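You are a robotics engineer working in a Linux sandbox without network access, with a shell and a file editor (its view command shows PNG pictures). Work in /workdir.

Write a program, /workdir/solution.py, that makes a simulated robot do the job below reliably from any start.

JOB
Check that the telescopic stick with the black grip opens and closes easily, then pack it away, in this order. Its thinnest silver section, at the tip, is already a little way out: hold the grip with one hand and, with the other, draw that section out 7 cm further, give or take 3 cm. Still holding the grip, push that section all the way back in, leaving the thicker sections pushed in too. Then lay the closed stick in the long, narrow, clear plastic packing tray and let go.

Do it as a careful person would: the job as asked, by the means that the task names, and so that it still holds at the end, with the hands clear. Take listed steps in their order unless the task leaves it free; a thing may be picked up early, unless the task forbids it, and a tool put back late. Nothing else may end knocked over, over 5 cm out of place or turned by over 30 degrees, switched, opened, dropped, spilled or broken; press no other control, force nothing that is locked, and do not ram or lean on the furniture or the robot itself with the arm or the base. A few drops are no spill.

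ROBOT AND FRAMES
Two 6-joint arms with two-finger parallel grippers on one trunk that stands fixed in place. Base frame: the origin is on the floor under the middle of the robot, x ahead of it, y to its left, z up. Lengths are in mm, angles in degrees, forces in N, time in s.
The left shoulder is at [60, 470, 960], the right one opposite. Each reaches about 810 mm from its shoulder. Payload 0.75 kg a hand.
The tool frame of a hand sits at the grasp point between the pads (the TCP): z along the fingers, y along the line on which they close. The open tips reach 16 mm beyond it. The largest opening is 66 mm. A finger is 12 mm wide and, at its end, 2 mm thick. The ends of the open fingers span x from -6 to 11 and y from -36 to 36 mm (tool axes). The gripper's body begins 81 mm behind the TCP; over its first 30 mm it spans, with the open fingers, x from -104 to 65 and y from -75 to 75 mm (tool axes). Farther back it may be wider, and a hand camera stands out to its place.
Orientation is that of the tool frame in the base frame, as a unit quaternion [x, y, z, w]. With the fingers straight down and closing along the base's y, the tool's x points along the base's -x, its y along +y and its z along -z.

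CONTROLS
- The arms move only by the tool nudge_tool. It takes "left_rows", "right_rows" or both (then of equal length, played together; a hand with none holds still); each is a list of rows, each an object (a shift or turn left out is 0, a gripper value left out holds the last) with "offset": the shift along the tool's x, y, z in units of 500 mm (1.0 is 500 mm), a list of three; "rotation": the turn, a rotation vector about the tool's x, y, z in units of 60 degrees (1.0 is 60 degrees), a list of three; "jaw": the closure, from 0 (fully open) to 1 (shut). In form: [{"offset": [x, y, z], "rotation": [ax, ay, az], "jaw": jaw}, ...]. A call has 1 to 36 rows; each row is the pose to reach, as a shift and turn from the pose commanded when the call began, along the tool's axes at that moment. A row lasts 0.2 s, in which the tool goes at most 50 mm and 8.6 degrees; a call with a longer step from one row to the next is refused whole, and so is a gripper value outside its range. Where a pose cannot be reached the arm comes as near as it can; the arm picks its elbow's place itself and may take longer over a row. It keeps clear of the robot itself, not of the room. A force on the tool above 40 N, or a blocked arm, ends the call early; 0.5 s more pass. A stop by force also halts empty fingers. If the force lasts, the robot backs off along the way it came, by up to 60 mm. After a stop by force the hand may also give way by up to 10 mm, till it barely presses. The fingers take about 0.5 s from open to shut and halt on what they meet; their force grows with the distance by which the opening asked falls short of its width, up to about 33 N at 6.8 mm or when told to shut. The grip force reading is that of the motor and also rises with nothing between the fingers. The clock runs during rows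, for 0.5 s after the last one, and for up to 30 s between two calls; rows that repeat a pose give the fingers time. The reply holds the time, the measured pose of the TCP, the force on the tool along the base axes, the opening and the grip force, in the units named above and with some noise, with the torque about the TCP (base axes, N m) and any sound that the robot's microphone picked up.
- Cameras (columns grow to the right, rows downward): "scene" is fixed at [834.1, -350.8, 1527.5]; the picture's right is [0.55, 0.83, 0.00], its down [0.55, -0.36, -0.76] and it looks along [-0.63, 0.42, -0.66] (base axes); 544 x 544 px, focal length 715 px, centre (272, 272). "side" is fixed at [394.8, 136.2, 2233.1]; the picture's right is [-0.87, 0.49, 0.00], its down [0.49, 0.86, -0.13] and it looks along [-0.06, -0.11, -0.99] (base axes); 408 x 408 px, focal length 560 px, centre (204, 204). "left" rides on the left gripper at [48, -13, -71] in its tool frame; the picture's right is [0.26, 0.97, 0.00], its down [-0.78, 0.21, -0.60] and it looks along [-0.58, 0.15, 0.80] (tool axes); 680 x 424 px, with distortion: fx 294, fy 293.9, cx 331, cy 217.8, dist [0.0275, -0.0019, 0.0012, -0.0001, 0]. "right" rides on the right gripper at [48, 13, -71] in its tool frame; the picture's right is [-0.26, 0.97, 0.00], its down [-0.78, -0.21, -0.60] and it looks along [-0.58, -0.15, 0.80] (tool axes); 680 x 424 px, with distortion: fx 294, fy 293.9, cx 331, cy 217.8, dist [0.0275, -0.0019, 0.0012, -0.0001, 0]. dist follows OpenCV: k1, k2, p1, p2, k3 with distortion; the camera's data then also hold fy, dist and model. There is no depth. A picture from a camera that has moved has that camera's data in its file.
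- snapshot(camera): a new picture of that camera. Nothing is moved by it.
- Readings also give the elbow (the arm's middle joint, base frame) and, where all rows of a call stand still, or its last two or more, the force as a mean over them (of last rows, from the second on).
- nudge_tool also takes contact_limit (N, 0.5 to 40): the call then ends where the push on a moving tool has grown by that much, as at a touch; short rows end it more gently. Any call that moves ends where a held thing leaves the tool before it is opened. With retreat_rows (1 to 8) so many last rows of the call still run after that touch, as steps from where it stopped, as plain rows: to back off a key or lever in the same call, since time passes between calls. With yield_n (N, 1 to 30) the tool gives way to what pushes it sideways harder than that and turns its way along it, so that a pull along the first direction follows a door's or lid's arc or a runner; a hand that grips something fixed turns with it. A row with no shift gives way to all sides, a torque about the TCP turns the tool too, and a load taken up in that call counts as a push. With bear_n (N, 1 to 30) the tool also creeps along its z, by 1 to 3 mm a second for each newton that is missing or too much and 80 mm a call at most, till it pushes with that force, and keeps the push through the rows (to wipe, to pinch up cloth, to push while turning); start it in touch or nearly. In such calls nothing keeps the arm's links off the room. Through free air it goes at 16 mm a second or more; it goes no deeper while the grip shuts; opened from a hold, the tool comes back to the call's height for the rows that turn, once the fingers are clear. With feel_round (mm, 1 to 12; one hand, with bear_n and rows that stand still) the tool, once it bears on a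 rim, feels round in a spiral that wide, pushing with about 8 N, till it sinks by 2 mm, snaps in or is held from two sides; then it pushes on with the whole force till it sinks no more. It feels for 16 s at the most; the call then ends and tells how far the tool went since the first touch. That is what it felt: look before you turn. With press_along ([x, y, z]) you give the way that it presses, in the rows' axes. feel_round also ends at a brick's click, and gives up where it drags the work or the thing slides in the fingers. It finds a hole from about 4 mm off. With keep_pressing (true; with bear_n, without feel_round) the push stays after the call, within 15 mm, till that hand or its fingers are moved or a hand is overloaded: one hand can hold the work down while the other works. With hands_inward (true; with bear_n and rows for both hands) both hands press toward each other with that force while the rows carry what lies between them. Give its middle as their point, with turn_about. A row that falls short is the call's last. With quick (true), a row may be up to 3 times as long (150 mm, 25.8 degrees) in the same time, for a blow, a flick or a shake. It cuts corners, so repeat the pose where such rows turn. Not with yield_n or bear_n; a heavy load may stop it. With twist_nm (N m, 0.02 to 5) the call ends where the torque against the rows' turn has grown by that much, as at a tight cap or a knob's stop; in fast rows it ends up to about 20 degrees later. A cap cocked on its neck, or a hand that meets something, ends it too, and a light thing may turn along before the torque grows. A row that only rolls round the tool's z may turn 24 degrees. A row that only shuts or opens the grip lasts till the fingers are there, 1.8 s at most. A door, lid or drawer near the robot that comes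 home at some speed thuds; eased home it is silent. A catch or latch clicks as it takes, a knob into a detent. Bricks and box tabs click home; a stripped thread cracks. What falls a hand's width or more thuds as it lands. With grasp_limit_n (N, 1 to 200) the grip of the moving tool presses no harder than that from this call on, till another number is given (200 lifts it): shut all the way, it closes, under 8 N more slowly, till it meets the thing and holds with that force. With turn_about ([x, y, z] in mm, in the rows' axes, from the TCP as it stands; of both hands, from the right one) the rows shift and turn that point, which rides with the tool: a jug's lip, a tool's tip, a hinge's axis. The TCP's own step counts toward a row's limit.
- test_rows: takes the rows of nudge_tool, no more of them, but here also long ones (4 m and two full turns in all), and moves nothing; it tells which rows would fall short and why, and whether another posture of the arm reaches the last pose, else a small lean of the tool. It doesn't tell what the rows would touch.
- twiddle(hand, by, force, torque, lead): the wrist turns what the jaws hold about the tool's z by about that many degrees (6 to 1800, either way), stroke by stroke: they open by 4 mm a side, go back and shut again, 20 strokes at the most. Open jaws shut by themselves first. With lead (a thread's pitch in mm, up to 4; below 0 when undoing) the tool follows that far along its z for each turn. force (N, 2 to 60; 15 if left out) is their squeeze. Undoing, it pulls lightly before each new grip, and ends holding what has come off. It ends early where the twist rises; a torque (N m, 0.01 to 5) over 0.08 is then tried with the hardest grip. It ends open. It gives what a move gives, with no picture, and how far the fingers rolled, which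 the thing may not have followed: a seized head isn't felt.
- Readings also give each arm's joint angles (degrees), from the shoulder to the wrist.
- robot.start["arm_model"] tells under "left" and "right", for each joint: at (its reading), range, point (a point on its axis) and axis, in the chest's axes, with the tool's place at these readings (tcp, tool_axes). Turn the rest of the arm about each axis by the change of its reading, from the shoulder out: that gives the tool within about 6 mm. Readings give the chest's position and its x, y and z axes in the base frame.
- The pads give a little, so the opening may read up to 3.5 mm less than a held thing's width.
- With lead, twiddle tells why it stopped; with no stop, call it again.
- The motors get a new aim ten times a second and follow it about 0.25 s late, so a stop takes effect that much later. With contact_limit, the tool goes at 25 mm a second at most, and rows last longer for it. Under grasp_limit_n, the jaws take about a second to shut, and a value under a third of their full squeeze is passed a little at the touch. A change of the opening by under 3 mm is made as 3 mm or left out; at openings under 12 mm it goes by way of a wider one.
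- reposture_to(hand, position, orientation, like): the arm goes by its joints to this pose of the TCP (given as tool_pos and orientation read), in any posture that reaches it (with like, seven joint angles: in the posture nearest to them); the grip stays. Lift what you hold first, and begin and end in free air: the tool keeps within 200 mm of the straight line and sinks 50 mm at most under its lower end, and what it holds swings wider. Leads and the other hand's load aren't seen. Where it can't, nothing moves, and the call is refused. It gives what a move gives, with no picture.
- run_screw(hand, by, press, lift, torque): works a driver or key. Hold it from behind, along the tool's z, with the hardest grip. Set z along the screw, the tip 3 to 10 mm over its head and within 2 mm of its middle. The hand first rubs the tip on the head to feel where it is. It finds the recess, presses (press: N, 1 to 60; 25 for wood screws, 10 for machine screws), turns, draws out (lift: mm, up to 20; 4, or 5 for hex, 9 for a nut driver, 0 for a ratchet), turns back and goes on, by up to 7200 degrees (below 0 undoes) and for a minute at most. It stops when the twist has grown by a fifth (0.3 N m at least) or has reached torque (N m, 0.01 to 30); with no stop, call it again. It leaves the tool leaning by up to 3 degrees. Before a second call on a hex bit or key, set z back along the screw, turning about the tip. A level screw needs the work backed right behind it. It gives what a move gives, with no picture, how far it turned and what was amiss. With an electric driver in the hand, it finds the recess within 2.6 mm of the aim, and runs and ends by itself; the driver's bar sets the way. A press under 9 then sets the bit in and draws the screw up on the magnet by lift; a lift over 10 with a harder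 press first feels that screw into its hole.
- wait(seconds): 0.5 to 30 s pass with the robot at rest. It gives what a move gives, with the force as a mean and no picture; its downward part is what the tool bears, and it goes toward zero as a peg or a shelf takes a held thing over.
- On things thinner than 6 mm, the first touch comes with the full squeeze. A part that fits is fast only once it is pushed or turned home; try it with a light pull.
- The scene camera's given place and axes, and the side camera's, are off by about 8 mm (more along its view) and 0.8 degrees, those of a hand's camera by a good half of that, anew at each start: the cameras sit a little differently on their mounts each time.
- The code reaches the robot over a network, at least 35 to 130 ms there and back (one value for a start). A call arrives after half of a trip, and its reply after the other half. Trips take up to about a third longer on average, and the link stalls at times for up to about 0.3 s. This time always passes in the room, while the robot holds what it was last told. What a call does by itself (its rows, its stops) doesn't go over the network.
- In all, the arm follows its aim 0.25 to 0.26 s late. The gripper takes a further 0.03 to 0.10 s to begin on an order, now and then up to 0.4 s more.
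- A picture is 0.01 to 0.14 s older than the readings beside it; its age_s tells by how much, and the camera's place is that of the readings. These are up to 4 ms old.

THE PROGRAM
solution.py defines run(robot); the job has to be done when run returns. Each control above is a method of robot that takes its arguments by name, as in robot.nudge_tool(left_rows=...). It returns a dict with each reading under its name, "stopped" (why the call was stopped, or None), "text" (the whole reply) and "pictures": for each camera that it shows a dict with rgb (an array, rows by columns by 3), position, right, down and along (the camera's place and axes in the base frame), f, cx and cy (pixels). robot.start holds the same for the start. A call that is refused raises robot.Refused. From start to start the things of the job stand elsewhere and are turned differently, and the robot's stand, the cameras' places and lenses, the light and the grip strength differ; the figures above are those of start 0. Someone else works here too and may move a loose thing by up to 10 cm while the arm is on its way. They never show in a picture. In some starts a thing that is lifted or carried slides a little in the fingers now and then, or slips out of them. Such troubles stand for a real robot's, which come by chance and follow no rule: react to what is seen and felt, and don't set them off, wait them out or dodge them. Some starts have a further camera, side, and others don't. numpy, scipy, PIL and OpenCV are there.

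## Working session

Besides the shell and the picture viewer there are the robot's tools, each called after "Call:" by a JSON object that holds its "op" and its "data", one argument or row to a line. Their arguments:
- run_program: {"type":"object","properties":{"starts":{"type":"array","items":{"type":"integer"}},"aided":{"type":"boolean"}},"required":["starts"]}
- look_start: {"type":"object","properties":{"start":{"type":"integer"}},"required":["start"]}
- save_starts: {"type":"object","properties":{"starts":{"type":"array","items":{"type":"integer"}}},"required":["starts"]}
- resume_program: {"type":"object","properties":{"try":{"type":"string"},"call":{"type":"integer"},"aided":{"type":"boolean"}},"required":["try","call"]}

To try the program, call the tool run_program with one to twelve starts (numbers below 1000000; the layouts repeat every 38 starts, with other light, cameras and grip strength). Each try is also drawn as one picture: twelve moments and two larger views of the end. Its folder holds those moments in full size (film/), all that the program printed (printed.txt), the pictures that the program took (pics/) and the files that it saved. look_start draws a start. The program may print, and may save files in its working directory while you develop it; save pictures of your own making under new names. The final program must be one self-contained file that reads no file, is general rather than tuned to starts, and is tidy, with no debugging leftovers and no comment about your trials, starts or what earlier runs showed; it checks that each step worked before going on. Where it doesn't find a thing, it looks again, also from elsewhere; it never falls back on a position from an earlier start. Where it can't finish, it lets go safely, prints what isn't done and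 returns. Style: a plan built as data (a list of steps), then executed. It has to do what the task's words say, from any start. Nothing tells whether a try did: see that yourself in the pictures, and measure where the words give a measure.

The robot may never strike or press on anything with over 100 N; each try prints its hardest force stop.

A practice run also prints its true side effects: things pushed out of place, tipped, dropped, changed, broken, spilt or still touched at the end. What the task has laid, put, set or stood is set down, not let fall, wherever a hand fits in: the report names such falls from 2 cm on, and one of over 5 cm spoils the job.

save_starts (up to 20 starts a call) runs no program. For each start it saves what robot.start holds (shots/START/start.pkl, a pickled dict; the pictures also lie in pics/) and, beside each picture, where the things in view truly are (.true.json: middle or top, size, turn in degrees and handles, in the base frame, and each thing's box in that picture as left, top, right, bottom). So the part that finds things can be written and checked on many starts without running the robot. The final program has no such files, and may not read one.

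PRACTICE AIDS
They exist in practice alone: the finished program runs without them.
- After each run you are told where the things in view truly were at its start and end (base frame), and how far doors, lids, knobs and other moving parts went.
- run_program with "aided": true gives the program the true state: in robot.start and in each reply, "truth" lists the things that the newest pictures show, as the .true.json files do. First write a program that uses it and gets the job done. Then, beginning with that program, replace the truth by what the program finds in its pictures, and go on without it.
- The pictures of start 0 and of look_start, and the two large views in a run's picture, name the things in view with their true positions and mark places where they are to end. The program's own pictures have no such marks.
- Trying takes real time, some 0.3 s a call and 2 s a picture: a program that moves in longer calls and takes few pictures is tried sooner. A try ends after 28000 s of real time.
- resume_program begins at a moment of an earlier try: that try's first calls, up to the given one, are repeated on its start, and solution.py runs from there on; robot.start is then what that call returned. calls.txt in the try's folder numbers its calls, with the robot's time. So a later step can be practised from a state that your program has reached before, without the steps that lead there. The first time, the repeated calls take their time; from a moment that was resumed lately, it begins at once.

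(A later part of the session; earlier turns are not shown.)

```bash
cd /workdir && ls && wc -l src/*.py && cat src/a_head.py src/b_arms.py
```

```text
__pycache__
dev
dump.py
dump2.py
pics
runs
shots
solution.py
src
start0
   36 src/a_head.py
  217 src/b_arms.py
  126 src/c_sight.py
  371 src/d_belief.py
  174 src/e_planner.py
  378 src/f_job.py
 1302 total
"""Try the telescopic stick (draw its tip out, push it home) and lay it in the clear tray."""
from contextlib import suppress
from dataclasses import dataclass, replace
from itertools import product

import cv2
import numpy as np
from scipy.spatial.transform import Rotation

X, Y, Z = np.eye(3)


class Trouble(Exception):
    """A step did not work out."""


def unit(v):
    return v / np.linalg.norm(v, axis=-1, keepdims=True)


def turn(vector_deg):
    return cv2.Rodrigues(np.radians(vector_deg))[0]


def turn_of(matrix):
    return Rotation.from_matrix(matrix).as_rotvec(degrees=True)


def heading(yaw_deg):
    return turn(Z * yaw_deg) @ X


def yaw_of(v):
    return np.degrees(np.arctan2(v[1], v[0]))


# ---------------------------------------------------------------- arms

UPPER_ARM, ELBOW_OFFSET, FOREARM, WRIST_TO_TCP = 300.0, 59.55, 300.0, 200.0
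JOINT_LOW = np.array([-170, -95, 24, -170, 14, -168])
JOINT_HIGH = np.array([170, 66, 172, 170, 116, 168])
HAND_TO_TOOL = np.array([[0.0, 0, 1], [0, 1, 0], [-1, 0, 0]])
COMPLIANCE = np.array([0, 0.4, 0.25, 0, 0, 0])     # degrees per N m
PLAY_RANGE = (0.15, 1.2, 0.6, 0.2, 0.25, 0.2), (0.45, 2.2, 1.1, 0.45, 0.7, 0.45)
FULL_OPENING = 66.0
FINGERTIP = 16.0


@dataclass
class Pose:
    p: np.ndarray
    R: np.ndarray

    def __matmul__(self, other):
        return Pose(self.p + self.R @ other.p, self.R @ other.R)

    def inverse(self):
        return Pose(-self.R.T @ self.p, self.R.T)

    def carry(self, points):
        return self.p + points @ self.R.T

    def shifted(self, by):
        return Pose(self.p + by, self.R)

    def gap(self, other):
        """Distance (mm) and angle (degrees) to another pose."""
        return np.linalg.norm(other.p - self.p), np.linalg.norm(turn_of(self.R.T @ other.R))

    def towards(self, other, share):
        return Pose(self.p + share * (other.p - self.p), self.R @ turn(share * turn_of(self.R.T @ other.R)))


def straddling(yaw, pitch):
    """Tool axes for fingers that close across a level line, with the camera looking and the fingers leaning along it."""
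    return turn(Z * yaw) @ turn(-Y * pitch) @ np.diag([-1.0, 1, -1])


def as_row(origin, pose):
    move = origin.inverse() @ pose
    return {"offset": (move.p / 500).tolist(), "rotation": (turn_of(move.R) / 60).tolist()}


def shoulder_load(q):
    """Friction grows as the arm leans forward."""
    return 1 + 0.8 * np.sin(np.radians(max(q[1], 0)))


class Arm:
    """Kinematics of one arm, and the commands that get it to a pose in spite of the friction in its joints."""

    def __init__(self, name, readings):
        self.name = name
        self.sign = -1 if name == "left" else 1
        self.shoulder = np.array(readings["arm_model"][name]["point"][1]) + [0, 0, readings["chest position"][2]]
        self.play, self.lead = np.zeros(6), np.zeros(6)
        self.wary = False
        self.read(readings)

    def read(self, readings):
        self.pose = Pose(np.array(readings[self.name + "_tool_pos"], float),
                         Rotation.from_quat(readings[self.name + "_orientation"]).as_matrix())
        self.width, self.force = readings[self.name + "_gripper_width"], np.array(readings[self.name + "_ft_force"])
        self.joints = self.solve(self.pose)

    def recover(self):
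        """After a stop, the load on shoulder and elbow tells how far their commands lie off."""
        def wrist(q):
            return self.tool(q).carry(-WRIST_TO_TCP * Z)

        torques = np.array([wrist(self.joints + e) - wrist(self.joints) for e in np.eye(6)]) @ self.force / np.radians(1000)
        self.lead, self.wary = np.clip(-COMPLIANCE * torques, -self.play_at(self.joints) / 2, self.play_at(self.joints) / 2), True

    def play_at(self, q):
        """How far each joint's command can move before the joint does."""
        return self.play * shoulder_load(q)

    def links(self, q):
        """Top corner of the upper arm, and the tool's pose."""
        waist = turn(Z * self.sign * q[0])
        upper, fore = waist @ turn(Y * q[1]), waist @ turn(Y * (q[1] + q[2] - 90))
        corner = self.shoulder + upper[:, 2] * UPPER_ARM
        wrist = corner + upper[:, 0] * ELBOW_OFFSET + fore[:, 0] * FOREARM
        hand = fore @ turn(X * self.sign * q[3]) @ turn(Y * q[4]) @ turn(X * self.sign * q[5])
        return corner, Pose(wrist + hand[:, 0] * WRIST_TO_TCP, hand @ HAND_TO_TOOL)

    def tool(self, q):
        return self.links(q)[1]

    def solve(self, pose):
        """Joint angles for a pose; the arm is straight where the pose is too far."""
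        wrist = pose.p - pose.R[:, 2] * WRIST_TO_TCP - self.shoulder
        span, upper = np.linalg.norm(wrist), np.hypot(UPPER_ARM, ELBOW_OFFSET)
        rise = np.degrees(np.arcsin(wrist[2] / span))
        at_shoulder, at_wrist = (np.degrees(np.arccos(min(1.0, (a * a + span * span - b * b) / (2 * a * span))))
                                 for a, b in ((upper, FOREARM), (FOREARM, upper)))
        lean = 90 - np.degrees(np.arctan2(ELBOW_OFFSET, UPPER_ARM)) - rise - at_shoulder
        bend = 90 - lean - rise + at_wrist
        fore = turn(Z * yaw_of(wrist)) @ turn(Y * (lean + bend - 90))
        roll, pitch, spin = Rotation.from_matrix(fore.T @ pose.R @ HAND_TO_TOOL.T).as_euler("XYX", degrees=True)
        return np.array([self.sign * yaw_of(wrist), lean, bend, self.sign * roll, pitch, self.sign * spin])

    def line(self, pose, step):
        """Joint angles along the straight way to a pose."""
        distance, angle = self.pose.gap(pose)
        count = int(np.ceil(max(distance / step, angle / min(5.5, step / 4), 1)))
        return [self.solve(self.pose.towards(pose, k / count)) for k in range(1, count + 1)]

    def swing(self, q):
        """Joint angles along an even turn of all joints to q."""
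        start = self.joints
        fine = [self.tool(start + (q - start) * share) for share in np.linspace(0, 1, 21)]
        distance, angle = 20 * np.max([a.gap(b) for a, b in zip(fine, fine[1:])], axis=0)
        count = int(np.ceil(max(distance / 28, angle / 5.5, 1)))
        return [start + (q - start) * k / count for k in range(1, count + 1)]

    def legs(self, path):
        """Where the arm is nearly straight, the friction of shoulder and elbow together reads as a collision.

        So in short moves, and in all moves once the arm has been stopped, they take turns, the lifting one first.
        """
        legs = [[self.joints]]
        take_turns = self.wary or abs(path[-1][1] - self.joints[1]) < 3
        for before, q in zip([self.joints] + path, path):
            change = q - before
            if take_turns and change[1] * change[2] < 0 and min(abs(change[1:3])) > 0.04 and q[2] < 58:
                count, lifting = int(np.ceil(abs(change[1]) / 2)), 1 if change[1] < 0 else 2
                lift = change[lifting] / count * (np.eye(6)[lifting] - np.eye(6)[4])
                for foot in before + np.outer(np.arange(count), change / count):
                    legs += [[foot, foot + lift], [foot + lift, foot + change / count]]
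                legs.append([q])
            else:
                legs[-1].append(q)
        return [leg for leg in legs if len(leg) > 1]

    def commands(self, legs):
        """The tool's commanded poses from the present one on: a moving joint is led by half its play, and then let rest."""
        joints = []
        for leg in legs:
            lead = np.zeros(6)
            for before, q in zip(leg, leg[1:]):
                lead = np.where(np.abs(q - before) > 0.04, np.sign(q - before) * self.play_at(q) / 2, lead)
                joints.append(q + lead)
            joints.append(joints[-1])
        poses = [self.tool(self.joints + self.lead)]
        for pose in map(self.tool, joints + [legs[-1][-1]]):
            previous = poses[-1]
            distance, angle = previous.gap(pose)
            parts = int(np.ceil(max(distance / 48, angle / 8.2, 1)))
            poses += [previous.towards(pose, part / parts) for part in range(1, parts + 1)]
        return poses


class Body:
    """Moves the two arms. Each motion gives the reason why it ended early, or None."""

    def __init__(self, robot):
        self.robot = robot
        self.left, self.right = Arm("left", robot.start), Arm("right", robot.start)
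        self.arms = (self.left, self.right)

    def other(self, arm):
        return self.right if arm is self.left else self.left

    def send(self, arm, rows):
        reply = self.robot.nudge_tool(**{arm.name + "_rows": rows})
        for each in self.arms:
            each.read(reply)
        stopped = reply["stopped"] or ("out of reach" if "out of reach" in reply["text"] else None)
        if stopped:
            arm.recover()
        return stopped

    def follow(self, arm, legs):
        poses, arm.lead = arm.commands(legs), np.zeros(6)
        for first in range(0, len(poses) - 1, 36):
            stopped = self.send(arm, [as_row(poses[first], pose) for pose in poses[first + 1:first + 37]])
            if stopped:
                return stopped
        return None

    def glide(self, arm, pose, step=28.0, straight=False):
        """Move a hand along a line."""
        path = arm.line(pose, step)
        if np.any(path[-1] < JOINT_LOW - 4) or np.any(path[-1] > JOINT_HIGH + 3):
            return "out of reach"
        return self.follow(arm, [[arm.joints] + path] if straight else arm.legs(path))

    def swing(self, arm, posture):
        return self.follow(arm, arm.legs(arm.swing(posture)))

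    def settle(self, arm, pose, within=1.5, step=28.0):
        """Go to a pose through free air, and correct until the readings are there."""
        for _ in range(5):
            stopped = self.glide(arm, pose, step)
            distance, angle = arm.pose.gap(pose)
            if stopped or (distance < within and angle < 0.45 * within):
                break
        return stopped

    def jaws(self, arm, opening):
        row = {"offset": [0, 0, 0], "rotation": [0, 0, 0], "jaw": float(np.clip(1 - opening / FULL_OPENING, 0, 1))}
        return self.send(arm, [row, row])

    def measure_play(self, arm):
        """Rock the joints to and fro: what a joint falls short on the way back is its play."""
        rock = np.array([1.5, -4.0, -3.0, 2.0, 2.5, 2.0])
        for way in (1, -1):
            start = arm.joints
            if self.follow(arm, [[start + way * rock * share for share in np.linspace(0, 1, 4)]]):
                return
        arm.play = np.clip((np.abs(rock) - np.abs(arm.joints - start)) / shoulder_load(start), *PLAY_RANGE)
        arm.lead = -np.sign(rock) * arm.play_at(start) / 2
```

```bash
cd /workdir && cat src/c_sight.py src/d_belief.py
```

```text
# ---------------------------------------------------------------- pictures and shapes

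TABLE_TOP = 930.0
DARK_EDGE, PALE_LINE, PALE_PATCH = range(3)
PROBE = np.dtype([("part", "U12"), ("kind", int), ("slides", bool), ("point", float, 3), ("outward", float, 3),
                  ("tangent", float, 3), ("inner", float), ("outer", float), ("half", float)])

# The stick, in mm from the middle of its thickest section toward the tip: (from, to, radius there, radius here).
GRIP = (-134.2, 13.4, 10.15, 10.15)
COLLARS = (132.6, 152.4, 8.85, 5.2)
CAP = (157.0, 167.8, 7.0, 7.0)
TUBE_RADIUS, TIP_RADIUS = 8.2, 4.3
STICK_REAR, STICK_FRONT = -140.0, 174.0

# The tray, in mm from the middle of its foot.
TRAY_HALF_LENGTH, TRAY_HALF_WIDTH, TRAY_HEIGHT = 163.7, 17.2, 14.6
TRAY_RIBS, RIB_HEIGHT, TRAY_FLOOR = (-110.0, -20.0, 70.0, 135.0), 2.7, 4.3

# A finger's outline in tool axes, y counted from its pad: front edge, the two corners of its end, back edge.
FINGER = np.array([[12.5, 17.5, -20.0], [5.7, 0.3, 16.0], [-4.5, 0.1, 16.0], [-20.0, 4.3, -30.0]])


class View:
    """One picture, as maps of how dark and how colourless each pixel is compared with the wooden top."""

    def __init__(self, name, picture):
        self.name = name
        axes = np.column_stack([picture["right"], picture["down"], picture["along"]])
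        self.given = Pose(np.array(picture["position"], float), Rotation.from_matrix(axes).as_matrix())
        self.focal = np.array([picture["f"], picture.get("fy") or picture["f"]])
        self.centre = np.array([picture["cx"], picture["cy"]])
        self.bulge = picture["dist"][:2] if picture.get("dist") is not None else (0.0, 0.0)
        rgb = cv2.GaussianBlur(np.asarray(picture["rgb"], np.float32), (0, 0), 0.7)
        red, blue = rgb[..., 0], rgb[..., 2]
        warmth, chroma = 2 * red - blue, (red - blue) / (red + blue + 10)
        wood = (chroma > 0.1) & (red > 0.6 * np.percentile(red, 97))
        wood_warmth, wood_chroma = (np.median(m[wood]) if wood.any() else d for m, d in ((warmth, 280), (chroma, 0.25)))
        self.dark = np.clip((1 - np.sqrt(np.clip(warmth / wood_warmth, 0, 1))) / 0.7, 0, 1).astype(np.float32)
        self.pale = (np.clip(1 - chroma / wood_chroma, -0.2, 1) * np.clip((0.62 - self.dark) / 0.15, 0, 1)).astype(np.float32)

    def pixels(self, points):
        """Where points, given in the camera's axes, show in the picture."""
        flat = np.clip(points[..., :2] / np.maximum(points[..., 2:], 2.0), -4, 4)
        r2 = np.minimum((flat ** 2).sum(-1, keepdims=True), 3.0)
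        return self.centre + self.focal * flat * (1 + self.bulge[0] * r2 + self.bulge[1] * r2 * r2)


def sample(image, pixels, beyond=0.0):
    grid = pixels.reshape(-1, pixels.shape[-2], 2).astype(np.float32)
    return cv2.remap(image, grid, None, cv2.INTER_LINEAR, borderValue=beyond).reshape(pixels.shape[:-1])


def probes(part, kind, points, outward, tangent, inner, outer, half=0.0):
    """Points on an outline, each with the distances at which the thing and its surroundings are expected."""
    made = np.zeros(len(points), PROBE)
    for name, value in zip(PROBE.names, (part, kind, part == "cap", points, outward, tangent, inner, outer, half)):
        made[name] = value
    return made


def stick_outline(eye, out):
    """Probes of the stick as seen from `eye` (in its own axes), with its tip section `out` mm out."""
    near = unit(eye * [0, 1, 1])
    across = np.cross(X, near)

    def radial(angles):
        return np.outer(np.cos(angles), near) + np.outer(np.sin(angles), across)

    def sides(part, shape, count, shift):
        start, end, r0, r1 = shape
        slope = (r1 - r0) / (end - start)
        graze = np.arccos(np.clip((r0 + slope * (eye[0] - shift - start)) / (eye @ near), -0.8, 0.8))
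        along = (np.arange(count) + 0.5) / count * (end - start)
        return [probes(part, DARK_EDGE, np.outer(start + along, X) + np.outer(r0 + slope * along, way), way,
                       unit(X + slope * way), r1 / 2, 5.0) for way in radial([graze, -graze])]

    def end(part, at, facing, radius, neck, shift):
        angles = np.radians([-45, -22, 0, 22, 45])
        if (eye[0] - shift - at) * facing < 0 or neck:
            radius = radius if (eye[0] - shift - at) * facing < 0 else neck
            return probes(part, DARK_EDGE, at * X + radius * radial(angles), facing * X, radial(angles + np.pi / 2), 4.0, 6.0)
        ways = -radial(np.radians([-65, -50, 50, 65]))
        return probes(part, DARK_EDGE, at * X + radius * ways, ways, np.cross(X, ways), 3.0, 5.0)

    tube = np.outer(np.linspace(GRIP[1] + 10, COLLARS[0] - 10, 7), X) + 0.7 * TUBE_RADIUS * near
    return np.concatenate([
        *sides("grip", GRIP, 14, 0), *sides("collars", COLLARS, 3, 0), *sides("cap", CAP, 3, out),
        end("butt", GRIP[0], -1, GRIP[2] - 1, 0, 0), end("grip end", GRIP[1], 1, GRIP[3] - 0.5, TUBE_RADIUS, 0),
        end("collars", COLLARS[0], -1, COLLARS[2], TUBE_RADIUS, 0), end("cap", CAP[1], 1, CAP[3], 0, out),
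        *([end("collars", COLLARS[1], 1, COLLARS[3], TIP_RADIUS, 0)] if out > 12 else []),
        *(probes("tube", PALE_PATCH, tube, way * across, X, 0.0, TUBE_RADIUS + 6) for way in (1, -1))])


def tray_outline(eye, out):
    made = []
    for way in (1, -1):
        side = np.outer(np.linspace(-0.95, 0.95, 20) * TRAY_HALF_LENGTH, X) + [0, way * TRAY_HALF_WIDTH, TRAY_HEIGHT]
        end = np.outer(np.linspace(-11, 11, 6), Y) + [way * TRAY_HALF_LENGTH, 0, TRAY_HEIGHT]
        ribs = np.array([[x, y * way, RIB_HEIGHT] for x in TRAY_RIBS for y in (-8, -2, 5)])
        made += [probes("rim", PALE_LINE, side, way * Y, X, 5.0, 7.0, 1.0),
                 probes("ends", PALE_LINE, end, way * X, Y, 5.0, 9.0, 1.0),
                 probes("ribs", PALE_LINE, ribs, way * X, Y, 0.0, 10.0, 3.0)]
    return np.concatenate(made)


def finger_corners(opening, way):
    return (FINGER + Y * opening / 2) * [1, way, 1]


def finger_hull(opening, way):
    root = np.array([[24.0, 3, -42], [22, 34, -42], [-34, 8, -70], [-34, 34, -70]])
    return np.vstack([finger_corners(opening, way), (root + Y * opening / 2) * [1, way, 1]])


def finger_outline(opening):
    made = []
    for way in (1, -1):
        front, first, second, back = finger_corners(opening, way)
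        for part, start, end, shares, outward in (("front", first, front, np.linspace(0.08, 0.6, 7), X + Z / 3),
                                                  ("end", first, second, np.linspace(0.25, 0.75, 4), -way * Y + Z),
                                                  ("back", second, back, np.linspace(0.08, 0.6, 7), -way * Y)):
            made.append(probes(f"{part} {way}", DARK_EDGE, start + np.outer(shares, end - start), unit(outward),
                               unit(end - start), 3.0, 4.0))
    return np.concatenate(made)


# ---------------------------------------------------------------- fitting shapes to pictures

CROSSWISE = ("butt", "grip end", "collars", "cap", "ends", "ribs")


@dataclass(eq=False)
class Thing:
    """Something with a known outline. Its anchor is a pose on the table, or in the hand of its holder."""
    name: str
    outline: callable
    height: float = 0.0
    anchor: Pose = None
    holder: Arm = None


@dataclass
class Match:
    """How well an outline lies on a picture: for each part, the probes in sight and those that met an edge."""
    state: np.ndarray
    spread: np.ndarray
    surprise: float
    contrast: float
    parts: dict

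    def found(self, *parts):
        return sum(met for part, (met, _) in self.parts.items() if part in parts or not parts)

    def in_sight(self, *parts):
        return sum(seen for part, (_, seen) in self.parts.items() if part in parts or not parts)

    def share(self, *parts):
        return self.found(*parts) / max(1, self.in_sight(*parts))

    @property
    def merit(self):
        return self.found() * (self.contrast - 0.01 * self.surprise ** 2)

    @property
    def good(self):
        return (self.found() >= 10 and self.share() > 0.65 and self.contrast > 0.2 and self.surprise < 5.5
                and (self.in_sight(*CROSSWISE) < 8 or self.share(*CROSSWISE) > 0.5))

    @property
    def missing(self):
        """The thing should have been in plain sight."""
        return not self.good and self.in_sight() >= 24


class Tracing:
    """An outline laid on a picture: where its probes fall, and how they move with each of seven unknowns."""

    def __init__(self, view, maps, outline, model, at):
        self.maps, self.at = maps, at
        pose, out = model(at)
        self.probes = p = outline(pose.inverse().p, out)
        points = p["point"] + np.array([0 * p["outward"], -p["inner"][:, None] * p["outward"],
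                                        p["outer"][:, None] * p["outward"], 0.5 * p["tangent"]])

        def pixels(unknowns):
            pose, out = model(unknowns)
            return view.pixels(pose.carry(points + np.outer(p["slides"] * out, X)))

        self.pixels = pixels(at)
        self.slopes = np.stack([(pixels(at + 0.01 * e) - self.pixels) / 0.01 for e in np.eye(len(at))], -1)
        edge, _, outside, ahead = self.pixels
        normal = unit((ahead - edge) @ [[0, 1], [-1, 0]] + 1e-9)
        reach = (normal * (outside - edge)).sum(1)
        self.normal, self.scale = normal * np.sign(reach)[:, None], np.abs(reach) / p["outer"] + 1e-3
        self.across = np.einsum("ni,nik->nk", self.normal, self.slopes[0])
        self.is_dark = p["kind"] == DARK_EDGE
        self.in_frame = np.isfinite(sample(maps[0], edge, np.nan))

    def read(self, pixels):
        """The map that each probe goes by, at pixels shaped (..., probe, 2); NaN where something is in the way."""
        return np.where(self.is_dark, *(sample(m, pixels, np.nan) for m in self.maps))

    def contrast(self, guesses):
        """Inside less outside, for each guess of the unknowns and each probe."""
        edge, inside, outside = self.pixels[:3, None] + np.moveaxis(self.slopes[:3] @ (guesses - self.at).T, -1, 1)
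        close = np.where(self.probes["kind"] == PALE_PATCH, 1.0, np.clip(0.4 / self.scale, 0.35, 1))[:, None]
        return sum(np.nan_to_num(self.read(edge + share * (inside - edge)) - self.read(edge + share * (outside - edge)))
                   for share in (1.0, close)) / 2

    def edges(self, reach):
        """For each probe: the offset in pixels of the best edge within reach (or NaN), and whether it is in sight."""
        offsets = np.arange(-reach - 0.5, reach + 0.6, 0.5)
        flank = np.where(self.is_dark, 1.0, 1.5 * self.probes["half"] * self.scale + 1.6)

        def along(shift):
            return self.read(self.pixels[0] + (offsets[:, None] + shift * flank)[..., None] * self.normal)

        before, after = along(-1), along(1)
        answer = np.where(self.is_dark, before - after, (along(-0.3) + along(0.3) - before - after) / 2)
        low, mid, high = answer[:-2], answer[1:-1], answer[2:]
        peak = (mid >= low) & (mid > high) & (mid > np.where(self.is_dark, 0.1, 0.04))
        best = np.where(peak, mid * np.exp(-0.7 * (offsets[1:-1, None] / reach) ** 2), 0).argmax(0)
        low, mid, high, peak = (a[best, np.arange(len(best))] for a in (low, mid, high, peak))
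        offset = offsets[1:-1][best] + 0.25 * (low - high) / np.minimum(low - 2 * mid + high, -1e-6)
        behind = np.maximum(*(sample(self.maps[0], self.pixels[k], np.nan) * use for k, use in ((2, 1), (0, ~self.is_dark))))
        in_sight = np.isfinite(answer[len(answer) // 2]) & (behind < 0.6) & (self.probes["kind"] != PALE_PATCH)
        return np.where(peak & in_sight, offset, np.nan), in_sight


def fit_outline(view, maps, outline, model, count):
    """Find the unknowns (each of unit spread) that lay an outline on a picture: by chance first, then by its edges."""
    dice = np.random.default_rng(0)
    kept = np.zeros((1, count))
    for stride, guesses in ((300, 2500), (5, 1000), (3, 700), (2, 500), (1.2, 400), (0.7, 400)):
        tracing = Tracing(view, maps, outline, model, kept[0])
        moves = (tracing.across / np.maximum(tracing.scale, 0.5)[:, None])[tracing.in_frame]
        stiffness = np.eye(count) * (0.7 if stride > 10 else 2) + moves.T @ moves / (max(len(moves), 1) * (stride / 2) ** 2)
        steps = dice.standard_normal((guesses, count)) @ np.linalg.inv(np.linalg.cholesky(stiffness))
        tried = np.vstack([kept, kept[dice.integers(len(kept), size=guesses)] + steps])
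        score = tracing.contrast(tried).mean(1) - 0.004 * (tried ** 2).sum(1)
        kept = tried[np.argsort(-score)[:25]]
    unknowns = kept[0]
    for reach in (7, 5, 3, 2.5, 2.5):
        tracing = Tracing(view, maps, outline, model, unknowns)
        offset, in_sight = tracing.edges(reach)
        met = np.isfinite(offset)
        slopes, offset, step = tracing.across[met], offset[met], np.zeros(count)
        for _ in range(4):
            weight = 1 / (1 + ((offset - slopes @ step) / (reach / 3)) ** 2) / 1.2 ** 2
            stiffness = np.eye(count) + slopes.T @ (weight[:, None] * slopes)
            step = np.linalg.solve(stiffness, slopes.T @ (weight * offset) - unknowns)
        unknowns = unknowns + step
    met[met] = np.abs(offset - slopes @ step) < np.maximum(1.3, 0.6 * tracing.scale[met])
    names = tracing.probes["part"]
    parts = {str(part): (int(met[names == part].sum()), int(in_sight[names == part].sum())) for part in np.unique(names)}
    contrast = tracing.contrast(unknowns[None])[0, in_sight].sum() / max(1, in_sight.sum())
    return unknowns, np.linalg.inv(stiffness), contrast, parts


def lying(x, y, yaw, height=TABLE_TOP + GRIP[2]):
    return Pose(np.array([x, y, height]), turn(Z * yaw))


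def from_above(view, eye, xs, ys, height):
    """The pixels at which a level grid shows."""
    grid = np.stack([*np.meshgrid(xs, ys), np.full((len(ys), len(xs)), height)], -1)
    return view.pixels(eye.inverse().carry(grid))


def search_table(view, thing, eye, out, count=3):
    """The likeliest poses of a thing lying on the table, from a picture redrawn as if seen from above."""
    cell, half = 3.0, 76
    xs, ys = np.arange(150, 900, cell), np.arange(-520, 560, cell)
    pixels = from_above(view, eye, xs, ys, TABLE_TOP + 10)
    maps = [cv2.GaussianBlur(sample(m, pixels), (0, 0), 0.8) for m in (view.dark, view.pale)]
    p = thing.outline(1000 * Z, out)
    points = p["point"] + np.outer(p["slides"] * out, X)
    best, best_yaw = np.full(pixels.shape[:2], -1.0), np.zeros(pixels.shape[:2])
    for yaw in np.arange(0, 360, 3.0):
        stencils = np.zeros((2, 2 * half + 1, 2 * half + 1), np.float32)
        for way, distance in ((1, -p["inner"]), (-1, p["outer"] + 2)):
            spots = np.round((points + distance[:, None] * p["outward"]) @ turn(Z * yaw).T / cell).astype(int) + half
            np.add.at(stencils, ((p["kind"] != DARK_EDGE).astype(int), spots[:, 1], spots[:, 0]), way / len(p))
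        score = sum(cv2.filter2D(m, -1, s, borderType=cv2.BORDER_CONSTANT) for m, s in zip(maps, stencils) if s.any())
        best_yaw, best = np.where(score > best, yaw, best_yaw), np.maximum(score, best)
    poses = []
    for _ in range(count):
        row, column = np.unravel_index(best.argmax(), best.shape)
        poses.append(Pose(np.array([xs[column], ys[row], TABLE_TOP + thing.height]), turn(Z * best_yaw[row, column])))
        best[np.hypot(xs - xs[column], ys[:, None] - ys[row]) < 45] = -1
    return poses


# ---------------------------------------------------------------- what is known of the scene

class Belief:
    """A Kalman filter over the two things, the cameras' true places and the errors of the arms' readings.

    A thing has six numbers beside its anchor: along, across, up, yaw, dip, and how far its tip section is out.
    """
    FIXED_CAMERA, HAND_CAMERA = (8, 8, 16, 0.6, 0.6, 0.6), (4.5, 4.5, 9, 0.45, 0.45, 0.45)
    ARM = (1.0, 1.2, 1.5, 2.0, 2.0, 4.0, 3.0, 3.0, 3.0)
    NUDGES = (0.3, 0.3, 0.05, 0.1, 0.02, 0.2), (7, 7, 1, 3, 0.5, 3)
    SLIPS = (0.8, 0.1, 0.4, 0.2, 0.7, 0.3), (9, 0.5, 3, 2, 6, 8)

    def __init__(self, body, readings):
        self.arms = {arm.name: arm for arm in body.arms}
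        spreads = {"stick": np.zeros(6), "tray": np.zeros(6), "scene": self.FIXED_CAMERA, "side": self.FIXED_CAMERA,
                   "left": self.ARM, "right": self.ARM, "left eye": self.HAND_CAMERA, "right eye": self.HAND_CAMERA}
        ends = np.cumsum([len(s) for s in spreads.values()])
        self.part = {name: slice(end - len(s), end) for (name, s), end in zip(spreads.items(), ends)}
        self.state, self.spread = np.zeros(ends[-1]), np.diag(np.concatenate(list(spreads.values())) ** 2)
        self.stick, self.tray = Thing("stick", stick_outline, GRIP[2]), Thing("tray", tray_outline)
        self.expect_out(30.0, 15)
        self.mounts = {name: arm.pose.inverse() @ View(name, readings["pictures"][name]).given
                       for name, arm in self.arms.items()}
        self.overview, self.calibrated = View("scene", readings["pictures"]["scene"]), set()
        self.last_joints = {name: arm.joints for name, arm in self.arms.items()}

    def hand(self, arm, state=None):
        """Where a hand truly is."""
        error = (self.state if state is None else state)[self.part[arm.name]]
        return arm.tool(arm.joints + error[:6]).shifted(error[6:])

    def joints_for(self, arm, pose):
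        """What an arm's joints will read when its hand truly is at a pose."""
        error = self.state[self.part[arm.name]]
        return arm.solve(pose.shifted(-error[6:])) - error[:6]

    def reading_for(self, arm, pose):
        return arm.tool(self.joints_for(arm, pose))

    def eye(self, view, state=None):
        state = self.state if state is None else state
        arm = self.arms.get(view.name)
        error = state[self.part[view.name + " eye" if arm else view.name]]
        given = self.hand(arm, state) @ self.mounts[view.name] if arm else view.given
        return given @ Pose(error[:3], turn(error[3:]))

    def place(self, thing, state=None):
        state = self.state if state is None else state
        anchor = self.hand(thing.holder, state) @ thing.anchor if thing.holder else thing.anchor
        if thing.name not in self.part:
            return anchor
        along, across, up, yaw, dip, _ = state[self.part[thing.name]]
        axes = turn(Z * yaw) @ turn(Y * dip)
        return anchor @ Pose(np.array([0, across, up]) + along * axes[:, 0], axes)

    def out(self, state=None):
        return (self.state if state is None else state)[self.part["stick"]][5]

    def gap_to_tray(self, points):
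        inside = np.abs(self.place(self.tray).inverse().carry(np.atleast_2d(points))[:, :2])
        return np.linalg.norm(np.maximum(inside - [TRAY_HALF_LENGTH, TRAY_HALF_WIDTH], 0), axis=1).min()

    def stick_gap(self, stick):
        return self.gap_to_tray(stick.carry(np.outer(np.linspace(STICK_REAR, STICK_FRONT + self.out(), 18), X)))

    def table_edge(self):
        """The x at which the wooden top ends, going from the tray toward the robot."""
        x, y, _ = self.place(self.tray).p
        xs = np.arange(x, x - 400, -4.0)
        pixels = from_above(self.overview, self.eye(self.overview), xs, y + np.arange(-250, 300, 4.0), TABLE_TOP)
        dark = sample(self.overview.dark, pixels, np.nan)
        wooden = (dark < 0.3).sum(0) / np.maximum(np.isfinite(dark).sum(0), 1)
        return xs[np.argmax(np.r_[wooden[5:] < 0.12, True]) + 4]

    def put(self, thing, anchor, station, spreads, holder=None):
        """Start afresh with a thing, its anchor lying at a station along it."""
        part = self.part[thing.name]
        thing.anchor, thing.holder = anchor, holder
        self.state[part][:5], self.spread[part], self.spread[:, part] = [-station, 0, 0, 0, 0], 0, 0
        self.loosen(thing.name, spreads)

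    def lay(self, thing, pose, spreads):
        """Put a thing down at about a pose (spreads along, across, in yaw and of the tip); the tray may prop the stick up."""
        propped = thing is self.stick and self.tray.anchor is not None and self.stick_gap(pose) < 6
        raised, up, dip = (7, 5, 1.5) if propped else (0, 0.4, 0.15)
        along, across, yaw, out = spreads
        self.put(thing, lying(*pose.p[:2], yaw_of(pose.R[:, 0]), TABLE_TOP + thing.height + raised), 0, [along, across, up, yaw, dip, out])

    def expect_out(self, out, spread):
        self.state[self.part["stick"]][5] = out
        self.loosen("stick", [0, 0, 0, 0, 0, spread])

    def loosen(self, name, spreads):
        self.spread[self.part[name], self.part[name]] += np.diag(np.square(spreads, dtype=float))

    def allow_for_travel(self):
        """The arms' errors change as they move."""
        for name, arm in self.arms.items():
            travel = np.linalg.norm(arm.joints - self.last_joints[name])
            self.loosen(name, np.array(self.ARM) * min(0.08 + 0.04 * np.sqrt(travel), 0.5))
            self.last_joints[name] = arm.joints

    def maps(self, view, thing):
        """The picture's maps, with NaN where fingers or the stick are in front of the thing."""
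        from_world, hulls = self.eye(view).inverse(), []
        if thing.name in self.part:
            for arm in self.arms.values():
                hulls += [self.hand(arm).carry(finger_hull(arm.width, way)) for way in (1, -1)]
        if thing is self.tray and self.stick.anchor is not None:
            ring = np.array([11 * turn(X * angle) @ Y for angle in range(0, 360, 45)])
            stations = np.linspace(STICK_REAR, STICK_FRONT + self.out(), 9)
            hulls += [self.place(self.stick).carry(np.vstack([ring + a * X, ring + b * X])) for a, b in zip(stations, stations[1:])]
        mask = np.zeros(view.dark.shape, np.uint8)
        for hull in map(from_world.carry, hulls):
            if np.sum(hull[:, 2] > 5) >= 3:
                cv2.fillConvexPoly(mask, cv2.convexHull(view.pixels(hull[hull[:, 2] > 5]).astype(np.int32)), 1)
        mask = cv2.dilate(mask, np.ones((5, 5), np.uint8)) > 0
        return [np.where(mask, np.float32("nan"), m) for m in (view.dark, view.pale)]

    def match(self, view, thing):
        """Fit a thing to a picture, within what the belief allows."""
        def seen(state):
            return self.eye(view, state).inverse() @ self.place(thing, state), self.out(state) * (thing is self.stick)

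        def as_numbers(pose, out):
            return np.r_[pose.p, 2 * turn_of(pose.R @ expected.R.T), out]

        expected, out = seen(self.state)
        slopes = np.array([as_numbers(*seen(self.state + 0.01 * e)) - as_numbers(expected, out)
                           for e in np.eye(len(self.state))]).T / 0.01
        variances, axes = np.linalg.eigh(slopes @ self.spread @ slopes.T)
        basis = self.spread @ slopes.T @ axes[:, variances > 1e-4] / np.sqrt(variances[variances > 1e-4])
        unknowns, left_over, contrast, parts = fit_outline(view, self.maps(view, thing), thing.outline,
                                                           lambda u: seen(self.state + basis @ u), basis.shape[1])
        state = self.state + basis @ unknowns
        surprise = np.linalg.norm(unknowns) + max(0.0, -2 - self.out(state)) * (thing is self.stick)
        return Match(state, self.spread - basis @ (np.eye(len(unknowns)) - left_over) @ basis.T, surprise, contrast, parts)

    def observe(self, view, thing):
        match = self.match(view, thing)
        if match.good:
            self.state, self.spread = match.state.copy(), match.spread.copy()
        return match

    def observe_fingers(self, view):
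        """The open fingers, seen against the wood in their hand's own picture, tell how its camera sits."""
        arm = self.arms[view.name]
        if view.name not in self.calibrated and arm.width > 45:
            fingers = Thing("fingers", lambda eye, out: finger_outline(arm.width), anchor=Pose(0 * Z, np.eye(3)), holder=arm)
            match = self.match(view, fingers)
            if match.good and match.found() >= 30 and min(met for met, _ in match.parts.values()) >= 2:
                self.state, self.spread = match.state, match.spread
                self.calibrated.add(view.name)

    def keep(self):
        return self.state.copy(), self.spread.copy(), [(thing, thing.anchor, thing.holder) for thing in (self.stick, self.tray)]

    def restore(self, kept):
        self.state, self.spread = kept[0].copy(), kept[1].copy()
        for thing, anchor, holder in kept[2]:
            thing.anchor, thing.holder = anchor, holder

    def search(self, view, thing):
        """Look for a thing anywhere on the table, and put it roughly where it is found."""
        before, tried = self.keep(), []
        for pose in search_table(view, thing, self.eye(view), self.out() * (thing is self.stick)):
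            for half_turn in (0, 180):
                self.restore(before)
                self.lay(thing, Pose(pose.p, pose.R @ turn(Z * half_turn)), (8, 5, 3, 15))
                tried.append((self.match(view, thing), self.keep()))
        match, kept = max(tried, key=lambda t: t[0].good * t[0].merit)
        found = match.good and match.found() >= 28 and match.share() > 0.75 and match.found(*CROSSWISE) >= 10
        self.restore(kept if found else before)
        return found

    def update(self, views, thing):
        """Try in turn that a thing has stayed, has been nudged, or lies elsewhere, and keep what suits the pictures best.

        Gives the good matches by camera.
        """
        def guesses():
            if thing.anchor is not None:
                for spreads in self.SLIPS if thing.holder else self.NUDGES:
                    self.loosen(thing.name, spreads)
                    yield views
            for first in [] if thing.holder else views:
                if self.search(first, thing):
                    yield sorted(views, key=lambda view: view is not first)

        before = self.keep()
        best = 0.0, before, {}
        for rank, ordered in enumerate(guesses()):
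            matches = {view.name: self.observe(view, thing) for view in ordered}
            good = {name: match for name, match in matches.items() if match.good}
            merit = sum(match.found() + 2 * match.found(*CROSSWISE) for match in good.values()) / (1 + 0.1 * rank)
            if merit > best[0]:
                best = merit, self.keep(), good
            if good and not any(match.missing for match in matches.values()):
                break
            self.restore(before)
        self.restore(best[1])
        return best[2]
```

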